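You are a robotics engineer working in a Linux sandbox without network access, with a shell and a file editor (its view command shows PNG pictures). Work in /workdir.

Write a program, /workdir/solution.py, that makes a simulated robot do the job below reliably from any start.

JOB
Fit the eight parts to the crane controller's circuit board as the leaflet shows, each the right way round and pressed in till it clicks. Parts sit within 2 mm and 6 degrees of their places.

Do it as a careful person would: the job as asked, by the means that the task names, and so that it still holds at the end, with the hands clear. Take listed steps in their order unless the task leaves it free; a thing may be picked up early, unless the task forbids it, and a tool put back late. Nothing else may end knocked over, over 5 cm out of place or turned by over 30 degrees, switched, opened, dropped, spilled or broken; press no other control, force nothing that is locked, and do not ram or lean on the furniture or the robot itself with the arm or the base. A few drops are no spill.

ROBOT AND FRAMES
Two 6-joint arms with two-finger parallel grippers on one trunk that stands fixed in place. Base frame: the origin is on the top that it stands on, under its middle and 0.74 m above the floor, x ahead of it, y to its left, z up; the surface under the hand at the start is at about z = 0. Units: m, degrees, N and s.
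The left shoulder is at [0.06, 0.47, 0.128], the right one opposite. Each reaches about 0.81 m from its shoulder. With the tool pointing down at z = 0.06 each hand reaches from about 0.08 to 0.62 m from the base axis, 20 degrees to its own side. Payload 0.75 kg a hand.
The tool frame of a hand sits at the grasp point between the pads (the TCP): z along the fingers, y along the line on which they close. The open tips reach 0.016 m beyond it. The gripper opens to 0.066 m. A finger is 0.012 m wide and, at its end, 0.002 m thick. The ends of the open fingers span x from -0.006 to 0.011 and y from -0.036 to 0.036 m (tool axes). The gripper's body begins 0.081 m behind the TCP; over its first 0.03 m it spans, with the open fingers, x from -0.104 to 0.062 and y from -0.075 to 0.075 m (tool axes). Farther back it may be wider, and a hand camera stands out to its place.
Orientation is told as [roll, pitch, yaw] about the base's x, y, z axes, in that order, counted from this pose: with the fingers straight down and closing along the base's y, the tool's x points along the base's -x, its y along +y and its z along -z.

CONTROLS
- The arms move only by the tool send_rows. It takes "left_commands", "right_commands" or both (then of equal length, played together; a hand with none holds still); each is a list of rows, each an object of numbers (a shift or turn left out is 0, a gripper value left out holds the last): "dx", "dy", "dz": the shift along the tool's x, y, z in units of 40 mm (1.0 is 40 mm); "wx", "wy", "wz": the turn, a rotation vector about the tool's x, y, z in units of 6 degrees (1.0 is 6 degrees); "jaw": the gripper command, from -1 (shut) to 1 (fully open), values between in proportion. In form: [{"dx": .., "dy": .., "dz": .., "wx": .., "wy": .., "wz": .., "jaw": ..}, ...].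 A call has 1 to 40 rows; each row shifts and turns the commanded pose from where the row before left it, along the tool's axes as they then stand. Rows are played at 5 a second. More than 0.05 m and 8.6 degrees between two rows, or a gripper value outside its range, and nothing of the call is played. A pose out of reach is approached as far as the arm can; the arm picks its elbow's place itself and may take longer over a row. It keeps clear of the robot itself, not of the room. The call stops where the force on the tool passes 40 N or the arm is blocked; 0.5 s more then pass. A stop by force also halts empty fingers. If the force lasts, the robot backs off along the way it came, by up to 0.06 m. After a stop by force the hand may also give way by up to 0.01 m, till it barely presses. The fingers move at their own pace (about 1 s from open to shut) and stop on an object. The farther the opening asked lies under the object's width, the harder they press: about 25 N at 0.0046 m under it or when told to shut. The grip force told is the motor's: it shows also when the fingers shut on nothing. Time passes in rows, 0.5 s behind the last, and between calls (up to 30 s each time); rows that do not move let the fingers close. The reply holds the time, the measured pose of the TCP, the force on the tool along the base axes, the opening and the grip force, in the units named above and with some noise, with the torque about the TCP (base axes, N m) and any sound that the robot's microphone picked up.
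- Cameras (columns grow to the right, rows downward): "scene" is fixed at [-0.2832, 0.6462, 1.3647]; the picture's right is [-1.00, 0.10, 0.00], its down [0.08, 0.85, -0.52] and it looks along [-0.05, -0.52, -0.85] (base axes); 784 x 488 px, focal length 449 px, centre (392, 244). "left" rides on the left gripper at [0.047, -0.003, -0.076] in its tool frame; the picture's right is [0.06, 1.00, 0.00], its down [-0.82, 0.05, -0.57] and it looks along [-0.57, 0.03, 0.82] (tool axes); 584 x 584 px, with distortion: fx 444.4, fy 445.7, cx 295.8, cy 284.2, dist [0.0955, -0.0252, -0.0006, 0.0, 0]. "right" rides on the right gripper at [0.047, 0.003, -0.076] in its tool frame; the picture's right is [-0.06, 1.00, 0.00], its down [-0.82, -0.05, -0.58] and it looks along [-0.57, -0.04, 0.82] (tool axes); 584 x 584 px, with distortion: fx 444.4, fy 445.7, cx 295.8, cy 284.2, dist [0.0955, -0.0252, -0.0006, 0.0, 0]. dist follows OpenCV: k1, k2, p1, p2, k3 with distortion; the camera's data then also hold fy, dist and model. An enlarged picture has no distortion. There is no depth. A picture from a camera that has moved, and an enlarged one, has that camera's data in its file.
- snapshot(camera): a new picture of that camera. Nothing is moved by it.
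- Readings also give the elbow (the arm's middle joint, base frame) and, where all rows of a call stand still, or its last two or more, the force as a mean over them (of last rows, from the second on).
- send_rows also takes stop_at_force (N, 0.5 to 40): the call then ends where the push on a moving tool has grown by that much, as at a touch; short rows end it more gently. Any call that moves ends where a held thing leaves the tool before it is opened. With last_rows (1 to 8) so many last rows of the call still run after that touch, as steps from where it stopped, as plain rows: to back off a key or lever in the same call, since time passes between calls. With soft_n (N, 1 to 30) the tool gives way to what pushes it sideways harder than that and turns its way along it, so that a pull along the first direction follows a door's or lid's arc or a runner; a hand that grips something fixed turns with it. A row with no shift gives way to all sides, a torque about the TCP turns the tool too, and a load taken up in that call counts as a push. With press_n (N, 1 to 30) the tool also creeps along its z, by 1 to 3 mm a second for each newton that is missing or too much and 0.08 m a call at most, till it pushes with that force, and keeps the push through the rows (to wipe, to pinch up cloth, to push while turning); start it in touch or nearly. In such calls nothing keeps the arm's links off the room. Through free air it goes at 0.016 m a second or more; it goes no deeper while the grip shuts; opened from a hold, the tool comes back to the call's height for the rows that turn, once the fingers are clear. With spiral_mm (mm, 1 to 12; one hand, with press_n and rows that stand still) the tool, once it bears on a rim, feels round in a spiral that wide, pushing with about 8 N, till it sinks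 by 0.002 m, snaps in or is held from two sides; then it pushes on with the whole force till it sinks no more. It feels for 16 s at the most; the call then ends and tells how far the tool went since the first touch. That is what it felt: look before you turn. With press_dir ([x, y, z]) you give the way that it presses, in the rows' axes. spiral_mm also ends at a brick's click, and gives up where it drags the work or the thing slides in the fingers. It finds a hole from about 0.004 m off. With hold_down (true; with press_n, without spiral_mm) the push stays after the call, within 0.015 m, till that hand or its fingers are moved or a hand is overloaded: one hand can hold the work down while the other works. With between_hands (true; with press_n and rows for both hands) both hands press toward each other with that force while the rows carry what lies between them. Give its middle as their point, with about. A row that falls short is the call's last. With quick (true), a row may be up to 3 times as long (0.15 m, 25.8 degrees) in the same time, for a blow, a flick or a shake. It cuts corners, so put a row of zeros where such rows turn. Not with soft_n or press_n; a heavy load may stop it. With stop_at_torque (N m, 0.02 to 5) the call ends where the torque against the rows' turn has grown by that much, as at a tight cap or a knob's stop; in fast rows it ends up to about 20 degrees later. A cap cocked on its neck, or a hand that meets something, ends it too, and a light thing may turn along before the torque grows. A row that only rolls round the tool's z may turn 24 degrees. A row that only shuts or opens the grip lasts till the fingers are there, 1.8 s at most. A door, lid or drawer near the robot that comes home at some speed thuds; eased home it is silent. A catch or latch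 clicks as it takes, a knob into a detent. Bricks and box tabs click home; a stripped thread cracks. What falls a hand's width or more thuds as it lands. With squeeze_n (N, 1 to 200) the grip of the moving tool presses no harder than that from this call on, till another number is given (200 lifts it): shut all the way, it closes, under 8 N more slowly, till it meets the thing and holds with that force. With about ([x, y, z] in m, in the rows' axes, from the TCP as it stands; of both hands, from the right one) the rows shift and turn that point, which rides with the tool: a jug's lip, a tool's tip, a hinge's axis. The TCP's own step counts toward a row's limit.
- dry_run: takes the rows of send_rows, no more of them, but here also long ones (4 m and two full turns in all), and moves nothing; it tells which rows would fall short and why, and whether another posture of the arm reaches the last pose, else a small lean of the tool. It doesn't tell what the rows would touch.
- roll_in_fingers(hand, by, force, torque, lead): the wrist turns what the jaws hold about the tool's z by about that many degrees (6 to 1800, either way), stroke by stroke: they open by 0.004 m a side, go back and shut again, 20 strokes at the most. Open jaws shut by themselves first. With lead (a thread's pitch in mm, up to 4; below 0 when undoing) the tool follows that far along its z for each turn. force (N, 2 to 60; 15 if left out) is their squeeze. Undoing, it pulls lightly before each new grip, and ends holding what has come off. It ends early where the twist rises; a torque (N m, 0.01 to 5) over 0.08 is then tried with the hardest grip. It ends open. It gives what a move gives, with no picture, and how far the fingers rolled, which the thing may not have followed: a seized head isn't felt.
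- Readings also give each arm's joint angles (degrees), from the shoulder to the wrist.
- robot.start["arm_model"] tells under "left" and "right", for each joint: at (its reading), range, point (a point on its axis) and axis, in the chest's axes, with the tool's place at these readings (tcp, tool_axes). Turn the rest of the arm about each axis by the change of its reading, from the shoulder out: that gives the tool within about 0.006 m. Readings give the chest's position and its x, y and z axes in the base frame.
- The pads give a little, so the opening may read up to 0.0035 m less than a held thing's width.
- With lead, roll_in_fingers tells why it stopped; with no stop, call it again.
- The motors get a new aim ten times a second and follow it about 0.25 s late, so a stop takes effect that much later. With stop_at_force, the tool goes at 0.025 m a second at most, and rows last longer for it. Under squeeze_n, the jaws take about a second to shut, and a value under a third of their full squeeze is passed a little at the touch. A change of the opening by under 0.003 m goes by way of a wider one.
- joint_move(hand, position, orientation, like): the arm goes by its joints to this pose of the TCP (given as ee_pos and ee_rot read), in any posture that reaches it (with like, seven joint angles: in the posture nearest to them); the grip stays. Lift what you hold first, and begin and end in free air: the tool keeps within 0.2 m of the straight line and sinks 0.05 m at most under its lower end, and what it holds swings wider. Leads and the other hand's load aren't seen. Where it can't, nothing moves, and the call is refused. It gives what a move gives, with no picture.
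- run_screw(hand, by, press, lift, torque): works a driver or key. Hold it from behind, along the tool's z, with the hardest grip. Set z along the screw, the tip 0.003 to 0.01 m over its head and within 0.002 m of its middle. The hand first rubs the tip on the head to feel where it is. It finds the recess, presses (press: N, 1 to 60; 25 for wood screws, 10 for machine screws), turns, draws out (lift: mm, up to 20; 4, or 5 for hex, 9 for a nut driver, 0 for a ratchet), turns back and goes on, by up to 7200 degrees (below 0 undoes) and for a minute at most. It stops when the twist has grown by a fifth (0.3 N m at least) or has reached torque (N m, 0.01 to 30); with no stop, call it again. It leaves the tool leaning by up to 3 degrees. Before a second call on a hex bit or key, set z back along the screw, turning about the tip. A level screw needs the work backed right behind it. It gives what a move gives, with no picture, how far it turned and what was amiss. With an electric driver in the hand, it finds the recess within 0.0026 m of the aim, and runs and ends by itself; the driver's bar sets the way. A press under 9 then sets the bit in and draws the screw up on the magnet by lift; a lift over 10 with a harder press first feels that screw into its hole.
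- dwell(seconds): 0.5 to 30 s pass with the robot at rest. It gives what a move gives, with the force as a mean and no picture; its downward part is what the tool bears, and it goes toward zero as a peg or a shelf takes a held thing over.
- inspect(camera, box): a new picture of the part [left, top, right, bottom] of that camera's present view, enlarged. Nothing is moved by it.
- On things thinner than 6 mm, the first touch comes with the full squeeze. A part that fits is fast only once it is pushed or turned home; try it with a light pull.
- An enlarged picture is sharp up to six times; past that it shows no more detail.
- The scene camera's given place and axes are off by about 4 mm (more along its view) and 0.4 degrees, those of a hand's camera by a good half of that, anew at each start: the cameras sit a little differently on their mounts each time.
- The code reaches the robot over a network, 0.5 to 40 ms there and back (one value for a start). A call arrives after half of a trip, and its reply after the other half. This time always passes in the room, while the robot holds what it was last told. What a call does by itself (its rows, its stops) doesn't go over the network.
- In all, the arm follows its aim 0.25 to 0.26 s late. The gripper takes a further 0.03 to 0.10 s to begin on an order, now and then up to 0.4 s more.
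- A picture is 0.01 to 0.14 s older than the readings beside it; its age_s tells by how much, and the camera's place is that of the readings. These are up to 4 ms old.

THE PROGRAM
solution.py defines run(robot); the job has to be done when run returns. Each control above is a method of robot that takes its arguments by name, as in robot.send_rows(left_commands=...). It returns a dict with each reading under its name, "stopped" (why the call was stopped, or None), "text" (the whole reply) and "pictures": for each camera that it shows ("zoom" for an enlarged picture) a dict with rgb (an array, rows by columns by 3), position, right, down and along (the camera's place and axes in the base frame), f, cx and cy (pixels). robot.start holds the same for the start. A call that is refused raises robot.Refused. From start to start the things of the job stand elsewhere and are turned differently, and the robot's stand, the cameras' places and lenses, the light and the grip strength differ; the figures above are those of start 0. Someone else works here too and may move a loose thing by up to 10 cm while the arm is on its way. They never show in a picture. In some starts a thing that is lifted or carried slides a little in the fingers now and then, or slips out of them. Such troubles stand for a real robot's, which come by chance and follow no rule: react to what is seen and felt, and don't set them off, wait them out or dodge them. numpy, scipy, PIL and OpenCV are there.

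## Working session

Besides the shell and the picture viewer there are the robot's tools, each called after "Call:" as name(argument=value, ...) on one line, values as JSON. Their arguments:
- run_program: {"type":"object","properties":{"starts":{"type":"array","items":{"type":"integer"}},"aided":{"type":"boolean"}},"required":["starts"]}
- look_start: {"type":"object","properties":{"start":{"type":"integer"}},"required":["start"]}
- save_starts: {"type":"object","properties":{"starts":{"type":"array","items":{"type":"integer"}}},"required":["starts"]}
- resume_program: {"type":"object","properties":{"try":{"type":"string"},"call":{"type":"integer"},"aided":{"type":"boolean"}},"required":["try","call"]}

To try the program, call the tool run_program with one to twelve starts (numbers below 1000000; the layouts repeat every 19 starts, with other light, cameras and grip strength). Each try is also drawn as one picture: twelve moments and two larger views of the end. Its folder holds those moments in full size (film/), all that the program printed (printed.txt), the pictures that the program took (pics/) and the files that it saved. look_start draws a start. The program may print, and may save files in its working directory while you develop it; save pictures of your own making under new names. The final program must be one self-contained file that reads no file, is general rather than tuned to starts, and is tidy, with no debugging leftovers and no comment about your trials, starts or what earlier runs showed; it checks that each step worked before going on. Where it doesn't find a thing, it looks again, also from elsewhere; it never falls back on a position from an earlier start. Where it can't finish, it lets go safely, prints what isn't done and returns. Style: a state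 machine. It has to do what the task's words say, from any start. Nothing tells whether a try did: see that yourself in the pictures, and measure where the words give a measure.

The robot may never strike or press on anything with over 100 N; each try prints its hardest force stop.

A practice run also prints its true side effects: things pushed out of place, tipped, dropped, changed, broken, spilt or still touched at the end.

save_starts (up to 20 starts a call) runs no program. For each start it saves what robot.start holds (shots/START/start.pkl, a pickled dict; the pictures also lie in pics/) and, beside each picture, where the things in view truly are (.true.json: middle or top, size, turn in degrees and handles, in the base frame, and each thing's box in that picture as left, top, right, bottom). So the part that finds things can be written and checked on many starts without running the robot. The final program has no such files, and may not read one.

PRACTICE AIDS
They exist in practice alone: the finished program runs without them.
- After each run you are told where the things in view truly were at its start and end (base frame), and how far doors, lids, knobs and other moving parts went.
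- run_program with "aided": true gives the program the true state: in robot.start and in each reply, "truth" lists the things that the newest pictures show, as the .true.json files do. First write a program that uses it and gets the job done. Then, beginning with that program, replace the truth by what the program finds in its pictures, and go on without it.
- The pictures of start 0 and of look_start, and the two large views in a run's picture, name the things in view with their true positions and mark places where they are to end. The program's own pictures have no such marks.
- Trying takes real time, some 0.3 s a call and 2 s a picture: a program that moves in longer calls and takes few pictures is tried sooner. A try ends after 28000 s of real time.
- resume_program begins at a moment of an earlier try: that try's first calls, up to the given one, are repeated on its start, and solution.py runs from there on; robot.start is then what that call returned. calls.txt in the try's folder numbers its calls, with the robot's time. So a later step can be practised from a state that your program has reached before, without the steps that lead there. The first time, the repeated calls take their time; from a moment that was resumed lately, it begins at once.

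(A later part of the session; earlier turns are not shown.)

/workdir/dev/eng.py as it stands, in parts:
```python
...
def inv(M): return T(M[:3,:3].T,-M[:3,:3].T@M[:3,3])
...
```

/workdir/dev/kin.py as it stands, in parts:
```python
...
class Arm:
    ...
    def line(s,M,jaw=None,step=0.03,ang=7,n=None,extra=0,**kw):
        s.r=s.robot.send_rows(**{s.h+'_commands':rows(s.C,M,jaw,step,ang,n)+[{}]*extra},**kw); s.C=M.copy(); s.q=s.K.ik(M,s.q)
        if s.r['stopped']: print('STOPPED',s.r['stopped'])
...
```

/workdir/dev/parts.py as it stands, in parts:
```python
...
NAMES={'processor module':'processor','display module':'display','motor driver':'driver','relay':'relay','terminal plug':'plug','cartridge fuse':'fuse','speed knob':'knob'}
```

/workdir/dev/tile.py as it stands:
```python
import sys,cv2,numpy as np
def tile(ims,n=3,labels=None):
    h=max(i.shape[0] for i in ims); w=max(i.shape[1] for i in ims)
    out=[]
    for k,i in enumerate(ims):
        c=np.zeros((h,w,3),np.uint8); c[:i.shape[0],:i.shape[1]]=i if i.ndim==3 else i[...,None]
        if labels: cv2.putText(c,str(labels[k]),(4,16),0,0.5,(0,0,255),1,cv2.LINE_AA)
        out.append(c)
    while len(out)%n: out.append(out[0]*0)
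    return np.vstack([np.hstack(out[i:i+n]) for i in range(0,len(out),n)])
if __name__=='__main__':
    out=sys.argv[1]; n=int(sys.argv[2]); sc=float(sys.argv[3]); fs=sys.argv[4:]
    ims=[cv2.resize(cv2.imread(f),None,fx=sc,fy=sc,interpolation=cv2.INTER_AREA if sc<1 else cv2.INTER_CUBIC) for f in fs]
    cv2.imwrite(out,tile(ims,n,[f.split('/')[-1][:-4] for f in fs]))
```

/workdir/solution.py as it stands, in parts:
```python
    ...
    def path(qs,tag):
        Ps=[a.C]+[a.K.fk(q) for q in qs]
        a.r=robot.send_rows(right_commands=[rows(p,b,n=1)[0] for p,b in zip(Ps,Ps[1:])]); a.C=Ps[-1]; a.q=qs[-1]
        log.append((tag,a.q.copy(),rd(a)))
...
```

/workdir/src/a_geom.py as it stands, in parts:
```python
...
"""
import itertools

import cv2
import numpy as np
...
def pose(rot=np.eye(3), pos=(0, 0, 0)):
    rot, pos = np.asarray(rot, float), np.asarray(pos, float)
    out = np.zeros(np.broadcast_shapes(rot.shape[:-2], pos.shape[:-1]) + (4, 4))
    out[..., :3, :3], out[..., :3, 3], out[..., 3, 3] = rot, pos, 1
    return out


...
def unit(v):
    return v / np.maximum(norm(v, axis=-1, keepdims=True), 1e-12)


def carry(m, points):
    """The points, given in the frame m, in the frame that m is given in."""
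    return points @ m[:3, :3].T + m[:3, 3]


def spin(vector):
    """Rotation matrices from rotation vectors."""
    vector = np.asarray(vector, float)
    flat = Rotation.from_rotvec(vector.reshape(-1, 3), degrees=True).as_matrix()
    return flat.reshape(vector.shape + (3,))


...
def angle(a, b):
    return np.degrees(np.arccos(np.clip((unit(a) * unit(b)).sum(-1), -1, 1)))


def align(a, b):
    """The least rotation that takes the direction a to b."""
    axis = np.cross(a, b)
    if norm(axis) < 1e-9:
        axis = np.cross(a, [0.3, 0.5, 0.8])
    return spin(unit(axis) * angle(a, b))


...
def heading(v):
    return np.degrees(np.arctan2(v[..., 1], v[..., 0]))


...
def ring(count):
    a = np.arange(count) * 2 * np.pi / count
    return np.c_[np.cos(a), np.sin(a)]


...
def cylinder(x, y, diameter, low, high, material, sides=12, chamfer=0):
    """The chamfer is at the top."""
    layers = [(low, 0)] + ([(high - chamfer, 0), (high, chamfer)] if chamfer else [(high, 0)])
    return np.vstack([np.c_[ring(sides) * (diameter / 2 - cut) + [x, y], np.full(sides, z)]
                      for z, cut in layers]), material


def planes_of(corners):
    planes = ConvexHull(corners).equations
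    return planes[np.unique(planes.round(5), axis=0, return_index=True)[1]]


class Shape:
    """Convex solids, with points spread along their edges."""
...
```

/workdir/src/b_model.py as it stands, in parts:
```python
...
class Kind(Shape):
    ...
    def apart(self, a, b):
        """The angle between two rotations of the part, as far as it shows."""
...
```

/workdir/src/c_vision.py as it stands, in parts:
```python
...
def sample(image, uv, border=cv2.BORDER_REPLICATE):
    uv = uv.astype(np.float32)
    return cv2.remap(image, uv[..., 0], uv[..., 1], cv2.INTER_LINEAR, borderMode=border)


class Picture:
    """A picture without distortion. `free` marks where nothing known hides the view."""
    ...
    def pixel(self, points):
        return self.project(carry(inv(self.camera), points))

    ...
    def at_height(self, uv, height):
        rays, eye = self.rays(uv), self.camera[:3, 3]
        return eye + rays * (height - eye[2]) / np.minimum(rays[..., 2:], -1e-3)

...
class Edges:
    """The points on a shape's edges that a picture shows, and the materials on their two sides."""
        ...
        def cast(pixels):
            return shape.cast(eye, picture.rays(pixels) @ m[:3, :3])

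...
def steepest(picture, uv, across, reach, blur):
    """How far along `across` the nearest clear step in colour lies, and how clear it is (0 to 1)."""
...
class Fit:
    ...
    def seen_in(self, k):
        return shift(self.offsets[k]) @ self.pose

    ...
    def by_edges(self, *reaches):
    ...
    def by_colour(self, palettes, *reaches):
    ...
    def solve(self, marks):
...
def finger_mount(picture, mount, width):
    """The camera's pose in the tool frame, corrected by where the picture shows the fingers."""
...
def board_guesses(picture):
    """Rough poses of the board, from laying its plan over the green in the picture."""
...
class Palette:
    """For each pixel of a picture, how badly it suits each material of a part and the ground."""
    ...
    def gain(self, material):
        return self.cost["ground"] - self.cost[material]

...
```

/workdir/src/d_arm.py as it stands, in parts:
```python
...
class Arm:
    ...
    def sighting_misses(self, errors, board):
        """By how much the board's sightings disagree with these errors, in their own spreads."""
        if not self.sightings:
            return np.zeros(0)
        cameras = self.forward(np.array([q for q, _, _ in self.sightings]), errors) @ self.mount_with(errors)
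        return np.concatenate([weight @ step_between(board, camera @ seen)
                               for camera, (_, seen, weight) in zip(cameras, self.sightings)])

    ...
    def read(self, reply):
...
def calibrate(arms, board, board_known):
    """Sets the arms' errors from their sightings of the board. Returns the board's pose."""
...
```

```bash
cd /workdir && cat > src/e_parts.py <<'E'


# ---------------------------------------------------------------- telling how a part lies

class Outlines:
    """How a kind of part looks from all round, on a coarse grid, and the ways it can lie."""

    FAR = 150.0

    def __init__(self, kind, count=260, cells=30):
        k = np.arange(count) + 0.5
        z, around = 1 - 2 * k / count, k * np.pi * (3 - 5 ** 0.5)
        self.sights = np.c_[np.sqrt(1 - z * z) * np.cos(around), np.sqrt(1 - z * z) * np.sin(around), z]
        self.cell = 2.3 * kind.radius / cells
        steps = (np.arange(cells) + 0.5 - cells / 2) * self.cell
        self.grid = np.dstack(np.meshgrid(steps, steps)).reshape(-1, 2)
        self.rots = np.array([align(sight, Z) for sight in self.sights])
        self.middles, masks = np.zeros((count, 2)), []
        for k, (sight, rot) in enumerate(zip(self.sights, self.rots)):
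            def materials(grid):
                rays = np.c_[grid, np.full(len(grid), self.FAR)] @ rot
                return kind.material[kind.cast(kind.centre - sight * self.FAR, rays)[1]]

            marked = np.isin(materials(self.grid), kind.marked)
            if marked.any():
                self.middles[k] = self.grid[marked].mean(0)
            masks.append((materials(self.grid + self.middles[k]) == np.c_[kind.materials]).ravel())
        self.masks = np.array(masks, np.float32)
        self.rests = []
        for down in planes_of(kind.hull)[:, :3]:
            rot = align(down, -Z)
            rocked = spin(np.c_[ring(8), np.zeros(8)] * 3) @ rot
            heights = -((kind.hull - kind.weight) @ np.r_[rocked[:, 2], rot[2:]].T).min(0)
            if heights[:-1].min() > heights[-1] and all(
                    kind.apart(align(other[2], Z), align(-down, Z)) > 5 for other in self.rests):
                self.rests.append(rot)


def outlines_of(kind):
    kind.outlines = kind.outlines or Outlines(kind)
    return kind.outlines


def meeting_point(pictures, pixels, near):
    """Where the rays through these pixels come closest, with a weak pull toward `near`."""
    normal, pull = 0.01 * np.eye(3), 0.01 * near
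    for picture, uv in zip(pictures, pixels):
        ray = unit(picture.rays(uv))
        across = np.eye(3) - np.outer(ray, ray)
        normal, pull = normal + across, pull + across @ picture.camera[:3, 3]
    return np.linalg.solve(normal, pull)


def patch_of(kind, picture, point):
    """The middle of the patch of a part's colours near a point, and the palette. None if none."""
    uv, radius = picture.pixel(point), kind.radius * picture.scale(point)
    for _ in range(2):
        palette = Palette(picture, kind, picture.at_height(uv, point[2]))
        mask = (np.max([palette.gain(m) for m in kind.marked], 0) > 0.25).astype(np.uint8)
        spots = np.argwhere(cv2.morphologyEx(mask, cv2.MORPH_OPEN, np.ones((3, 3))))[:, ::-1]
        for reach in (1.6, 1.3, 1.2, 1.1, 1.1):
            near = spots[norm(spots - uv, axis=1) < radius * reach]
            if len(near) < 0.08 * radius ** 2:
                return None
            uv = near.mean(0)
    return uv, palette


class Matches:
    """How well each outline of a part, at each roll, suits the patch in one picture."""

    def __init__(self, kind, picture, palette, uv, point):
        self.kind, self.picture, self.outlines = kind, picture, outlines_of(kind)
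        self.far, cell = norm(point - picture.camera[:3, 3]), self.outlines.cell
        self.frame = align(picture.camera[:3, 2], picture.rays(uv)) @ picture.camera[:3, :3]
        self.frames = self.frame @ spin(np.outer(np.arange(0, 360, 10), Z))
        self.moves = np.array(list(itertools.product((-1.3, 0, 1.3), repeat=2))) * cell
        spots = np.array([picture.pixel(picture.camera[:3, 3] + np.c_[
            self.outlines.grid + move, np.full(len(self.outlines.grid), self.far)] @ frame.T)
            for frame in self.frames for move in self.moves])
        gains = [sample(cv2.GaussianBlur(palette.gain(m), (0, 0), 0.4 * cell * picture.f / self.far), spots)
                 for m in kind.materials]
        merits = (self.outlines.masks @ np.hstack(gains).T).reshape(-1, len(self.frames), len(self.moves))
        self.merits, self.best_moves = merits.max(2), merits.argmax(2)

    def rotations(self):
        return (self.frames[None] @ self.outlines.rots[:, None]).reshape(-1, 3, 3)

    def index(self, rots):
        local = self.frame.T @ rots
        sight = (local[:, 2] @ self.outlines.sights.T).argmax(1)
        roll = local @ np.swapaxes(self.outlines.rots[sight], 1, 2)
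        roll = np.degrees(np.arctan2(roll[:, 1, 0] - roll[:, 0, 1], roll[:, 0, 0] + roll[:, 1, 1]))
        return sight, np.round(roll / 10).astype(int) % len(self.frames)

    def centre_pixel(self, rot):
        (sight,), (roll,) = self.index(rot[None])
        offset = self.moves[self.best_moves[sight, roll]] - self.outlines.middles[sight]
        return self.picture.pixel(self.picture.camera[:3, 3] + self.frames[roll] @ np.r_[offset, self.far])


def likeness(kind, picture, palette, m):
    """How well a pose explains a picture: the area of right colours, and the edges found (mm)."""
    centre = carry(m, kind.centre)
    scale, steps = picture.scale(centre), np.linspace(-1.05, 1.05, 56) * kind.radius
    uv = np.dstack(np.meshgrid(steps, steps)) * scale + picture.pixel(centre)
    hit = kind.cast(carry(inv(m), picture.camera[:3, 3]), picture.rays(uv.reshape(-1, 2)) @ m[:3, :3])[1]
    material = kind.material[hit].reshape(uv.shape[:2])
    area = sum(sample(palette.gain(name), uv)[material == name].sum() for name in kind.materials)
    edges = Edges(kind, picture, m, 0.25 * scale)
    if not len(edges.points):
        return np.zeros(3)
    off, weight = steepest(picture, edges.uv, edges.across, max(2, 0.6 * scale), max(0.75, 0.12 * scale))
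    found = weight * np.exp(-(off / max(0.8, 0.25 * scale)) ** 2)
    return np.array([area * (steps[1] - steps[0]) ** 2, found.sum(), len(found)])


class Sighting:
    """The likeliest pose of a part, with its lead over the next and the share of its edges found."""

    def __init__(self, m, lead, quality):
        self.pose, self.lead, self.quality = m, lead, quality


def recognise(kind, pictures, point):
    """Tells how the part lies that these pictures show near a point. None if they show none."""
    patches = [patch_of(kind, picture, point) for picture in pictures]
    if patches[-1] is None:
        return None
    pictures = [picture for picture, patch in zip(pictures, patches) if patch]
    pixels, palettes = zip(*filter(None, patches))
    point = meeting_point(pictures, pixels, point)
    matches = [Matches(kind, *view, point) for view in zip(pictures, palettes, pixels)]
    lying = (spin(np.outer(np.arange(0, 360, 6), Z))[None]
             @ np.array(outlines_of(kind).rests)[:, None]).reshape(-1, 3, 3)
    tried = []
    for rots, keep, tilt, handicap in ((lying, 9, 0.5, 1.0), (matches[-1].rotations(), 6, 30, 0.94)):
        starts = []
        for rot in rots[np.argsort(-sum(m.merits[m.index(rots)] for m in matches))[:800]]:
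            if len(starts) < keep and all(kind.apart(rot, other) > 28 for other in starts):
                starts.append(rot)
        if kind.twins == 1:
            starts += [rot @ spin(180 * Z) for rot in starts[:2]]
        for rot in starts:
            centre = meeting_point(pictures, [m.centre_pixel(rot) for m in matches], point)
            fit = Fit(kind, pictures, pose(rot, centre - rot @ kind.centre), (tilt, tilt, 30, 8, 8, 8))
            fit.by_colour(palettes, 3, 2.2, 1.4).by_edges(1.2, 0.6)
            area, found, count = sum(likeness(kind, picture, palette, fit.seen_in(k))
                                     for k, (picture, palette) in enumerate(zip(pictures, palettes)))
            tried.append((handicap * (area + 1.6 * found) - 0.6 * count, fit.pose, found / max(count, 30)))
            DEBUG.tried.append((tried[-1], area, found, count, tilt, fit))  #DBG
    merit, m, quality = max(tried, key=lambda t: t[0])
    rival = max([t[0] for t in tried if kind.apart(t[1][:3, :3], m[:3, :3]) > 25], default=0)
    return Sighting(m, (merit - rival) / len(pictures), quality)
E
cat > dev/dbg.py <<'E'
import pickle,numpy as np,cv2
tried=[]; moves=[]; pics=[]; on=False; robot=None; notes=[]
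def slim(r): return {k:v for k,v in r.items() if k not in('pictures','truth')}
def sent(arm,last,rows,options):
    if on: moves.append(dict(side=arm.side,cmd=np.array(last),q=arm.q.copy(),opt=options,n=len(rows),r=slim(arm.reply),lag=arm.lag.copy()))
def picture(arm,data,pic):
    pic.index=len(pics)
    if on: pics.append(dict(side=arm.side,data=data,q=arm.q.copy(),width=arm.width,camera=pic.camera,tool=arm.tool,time=arm.reply['time']))
def note(tag,**k):
    if on: notes.append(dict(tag=tag,pic=len(pics)-1,**k))
def save():
    P=[dict(p,data=dict(p['data'],rgb=cv2.imencode('.png',p['data']['rgb'])[1])) for p in pics]
    pickle.dump(dict(moves=moves,pics=P,notes=notes,start=slim(robot.start)),open('dbg.pkl','wb'))
def load(run):
    d=pickle.load(open(f'/workdir/runs/{run}/dbg.pkl','rb'))
    for p in d['pics']: p['data']['rgb']=cv2.imdecode(p['data']['rgb'],1)
    return d
def draw(S,shape,pic,m,col=(0,255,255),im=None,gamma=.8):
    if im is None:
        im=(255*(np.clip(pic.image[:,:,::-1],0,255)/255.)**gamma).astype(np.uint8).copy(); im[pic.free==0]=im[pic.free==0]//2+[60,0,0]
    for u in S.Edges(shape,pic,m).uv: cv2.circle(im,tuple(np.round(u*16).astype(int)),14,col,-1,cv2.LINE_AA,4)
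    return im
E
cat > dev/build.py <<'E'
"""build.py dev [extra.py] | final"""
import glob,sys
mode=sys.argv[1] if len(sys.argv)>1 else 'dev'
text=''.join(open(f).read() for f in sorted(glob.glob('/workdir/src/*.py')))
dev=text.replace('import itertools\n',"import itertools\nimport sys; sys.path.insert(0,'/workdir/dev'); import dbg as DEBUG\n",1)
open('/workdir/dev/S.py','w').write(dev)
if mode=='final': open('/workdir/solution.py','w').write(''.join(l for l in text.splitlines(True) if '#DBG' not in l))
elif mode=='dev': open('/workdir/solution.py','w').write(dev+(open(sys.argv[2]).read() if len(sys.argv)>2 else ''))
E
cat > dev/t1.py <<'E'
import sys; sys.path.insert(0,'/workdir/dev')
import pickle,time,dbg
from S import *
import S
from parts import NAMES
from tile import tile
np.set_printoptions(precision=1,suppress=True,linewidth=200)
class R: pass
board=Shape(BOARD_SOLIDS,2.5); K={k.name:k for k in KINDS}
for k in KINDS: t=time.time(); print(k.name,[int(angle(r[2],Z)) for r in outlines_of(k).rests],round(time.time()-t,1))
sets=[]
for run in['005_start0','005_start1','005_start7']:
    r=R(); r.start=pickle.load(open(f'runs/{run}/start.pkl','rb')); A={h:Arm(r,h) for h in('left','right')}
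    for h,a in A.items():
        a.plain_mount,q=finger_mount(Picture(r.start['pictures'][h],np.eye(4)),a.plain_mount,66); print(h,a.plain_mount[:3,3],round(q,2))
    B=None
    for e in pickle.load(open(f'runs/{run}/blog.pkl','rb'))[::2]:
        a=A[e['h']]; a.read(e['r']); pic=a.picture(e['zoom']); t=time.time()
        fs=[Fit(board,[pic],g).by_edges(9,6,4,2,1) for g in board_guesses(pic)]; f=max(fs,key=lambda f:f.support)
        print(e['h'][0],'%.2f/%.2f %d %.1fs'%(fs[0].quality,fs[1].quality,f.count,time.time()-t),end=' | ')
        if f.quality>.6:
            cov=inv(f.certainty)+np.diag([.12]*3+[.4]*3)**2; a.sightings.append((a.q,inv(pic.camera)@f.pose,np.linalg.cholesky(inv(cov)).T))
            if B is None: B=pose(spin(heading(f.pose[:3,0])*Z),np.r_[f.pose[:2,3],BOARD_HEIGHT])
    t=time.time(); B=calibrate(list(A.values()),B,False); print('\n',time.time()-t,B[:3,3],heading(B[:3,0]),e['t']['centre'])
    for a in A.values(): print(a.errors,np.sqrt((a.sighting_misses(a.errors,B).reshape(-1,6)**2).mean(0)))
    G={}
    for e in pickle.load(open(f'runs/{run}/log.pkl','rb')):
        a=A[e['h']]; a.read(e['r']); G.setdefault((e['t']['name'],tuple(e['t']['centre'])),[]).append((e['t'],a.picture(e['zoom'])))
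    sets+=list(G.values())
pickle.dump(sets,open('v/sets.pkl','wb'))
E
python dev/build.py lib && time python dev/t1.py
```

```text
processor module [89, 0, 89, 178] 0.2
display module [104, 65, 45, 39, 119, 0, 180, 119, 39, 45, 65, 104] 0.1
motor driver [107, 56, 38, 108, 0, 180, 108, 38, 56, 107] 0.2
relay [89, 89, 0, 180, 89, 89] 0.1
terminal plug [89, 89, 0, 180, 89, 177, 177, 177, 89] 0.3
cartridge fuse [89, 89, 0, 180, 88, 88] 0.1
speed knob [90, 90, 90, 90, 90, 90, 90, 90, 90, 90, 90, 90, 0, 180, 90, 90, 90, 90, 90, 90, 90, 90, 90, 90, 90, 90] 0.3
left [ 47.2  -1.9 -74.3] 0.82
right [ 47.3   2.4 -78.4] 0.94
l 0.60/0.19 1655 0.6s | l 0.68/0.35 1574 0.7s | l 0.75/0.27 819 0.5s | l 0.77/0.25 893 0.6s | r 0.62/0.31 1862 0.7s | r 0.65/0.33 1551 0.7s | r 0.68/0.19 1434 0.6s | r 0.74/0.22 908 0.5s | r 0.78/0.34 719 0.6s | r 0.51/0.23 772 0.6s | 
 0.4436812400817871 [295.5 -31.3  24.6] -89.77203357951775 [0.288, -0.035, 0.028]
[ 1.   0.7 -0.3 -4.3 -1.5  2.   0.1 -0.1 -0.  -0.1 -1.2  0.4  0.  -0.1 -0.2] [0.6 0.2 0.3 0.1 0.3 0.2]
[-0.5  0.3 -0.5  1.6 -1.3  3.3 -0.  -0.  -0.   0.1  1.2  0.6 -0.2  0.1 -0. ] [0.5 0.7 0.1 0.6 0.2 0.4]
left [ 50.1  -2.4 -74.9] 0.9
right [ 47.4   3.9 -79.4] 1.0
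l 0.66/0.20 1428 0.6s | l 0.68/0.28 1440 0.5s | l 0.69/0.34 1450 0.6s | l 0.71/0.35 1539 0.6s | l 0.79/0.24 780 0.5s | l 0.59/0.23 921 0.5s | l 0.72/0.23 824 0.5s | r 0.49/0.21 1273 0.5s | r 0.64/0.23 1302 0.6s | r 0.67/0.18 1523 0.6s | r 0.69/0.20 1540 0.6s | r 0.64/0.20 1292 0.5s | r 0.75/0.21 702 0.5s | r 0.76/0.29 916 0.5s | r 0.81/0.34 792 0.5s | 
 0.4248239994049072 [188.  -34.5  24.6] -89.78597245258304 [0.188, -0.035, 0.028]
[ 1.   0.8 -0.5 -3.3  0.2  3.   0.2 -0.1 -0.   0.  -0.8  0.4 -0.1 -0.  -0.1] [0.7 0.7 0.5 0.7 0.8 0.4]
[ 1.8  1.7 -1.1 -6.1  0.4 -1.8 -0.1 -0.3  0.  -0.   0.8  1.9 -0.   0.  -0.1] [1.8 0.6 0.8 1.2 0.7 0.9]
left [ 50.6  -3.5 -73.2] 1.0
right [ 48.3   2.4 -76.7] 0.96
l 0.64/0.31 1584 0.6s | l 0.64/0.30 1440 0.6s | l 0.72/0.31 844 0.5s | r 0.70/0.33 1565 0.6s | r 0.72/0.24 1528 0.6s | r 0.70/0.34 1403 0.6s | r 0.71/0.33 1533 0.6s | r 0.71/0.24 1257 0.6s | r 0.78/0.30 774 0.5s | r 0.72/0.33 878 0.5s | r 0.84/0.30 734 0.6s | 
 0.4198129177093506 [185.3 -84.7  24.6] -90.08334342817463 [0.188, -0.085, 0.028]
[-0.5 -0.1  0.6  2.5 -0.7  1.7  0.  -0.3  0.  -0.   1.9  0.3  0.3 -0.1 -0.1] [0.4 0.6 1.6 0.2 0.2 0.4]
[-0.5 -0.4 -0.1  1.6  0.8  2.5 -0.3 -0.  -0.   0.  -1.9 -2.1 -0.  -0.1 -0.1] [0.4 0.8 2.1 0.6 1.  0.7]
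real	0m25.207s
user	0m24.050s
sys	0m1.220s
```

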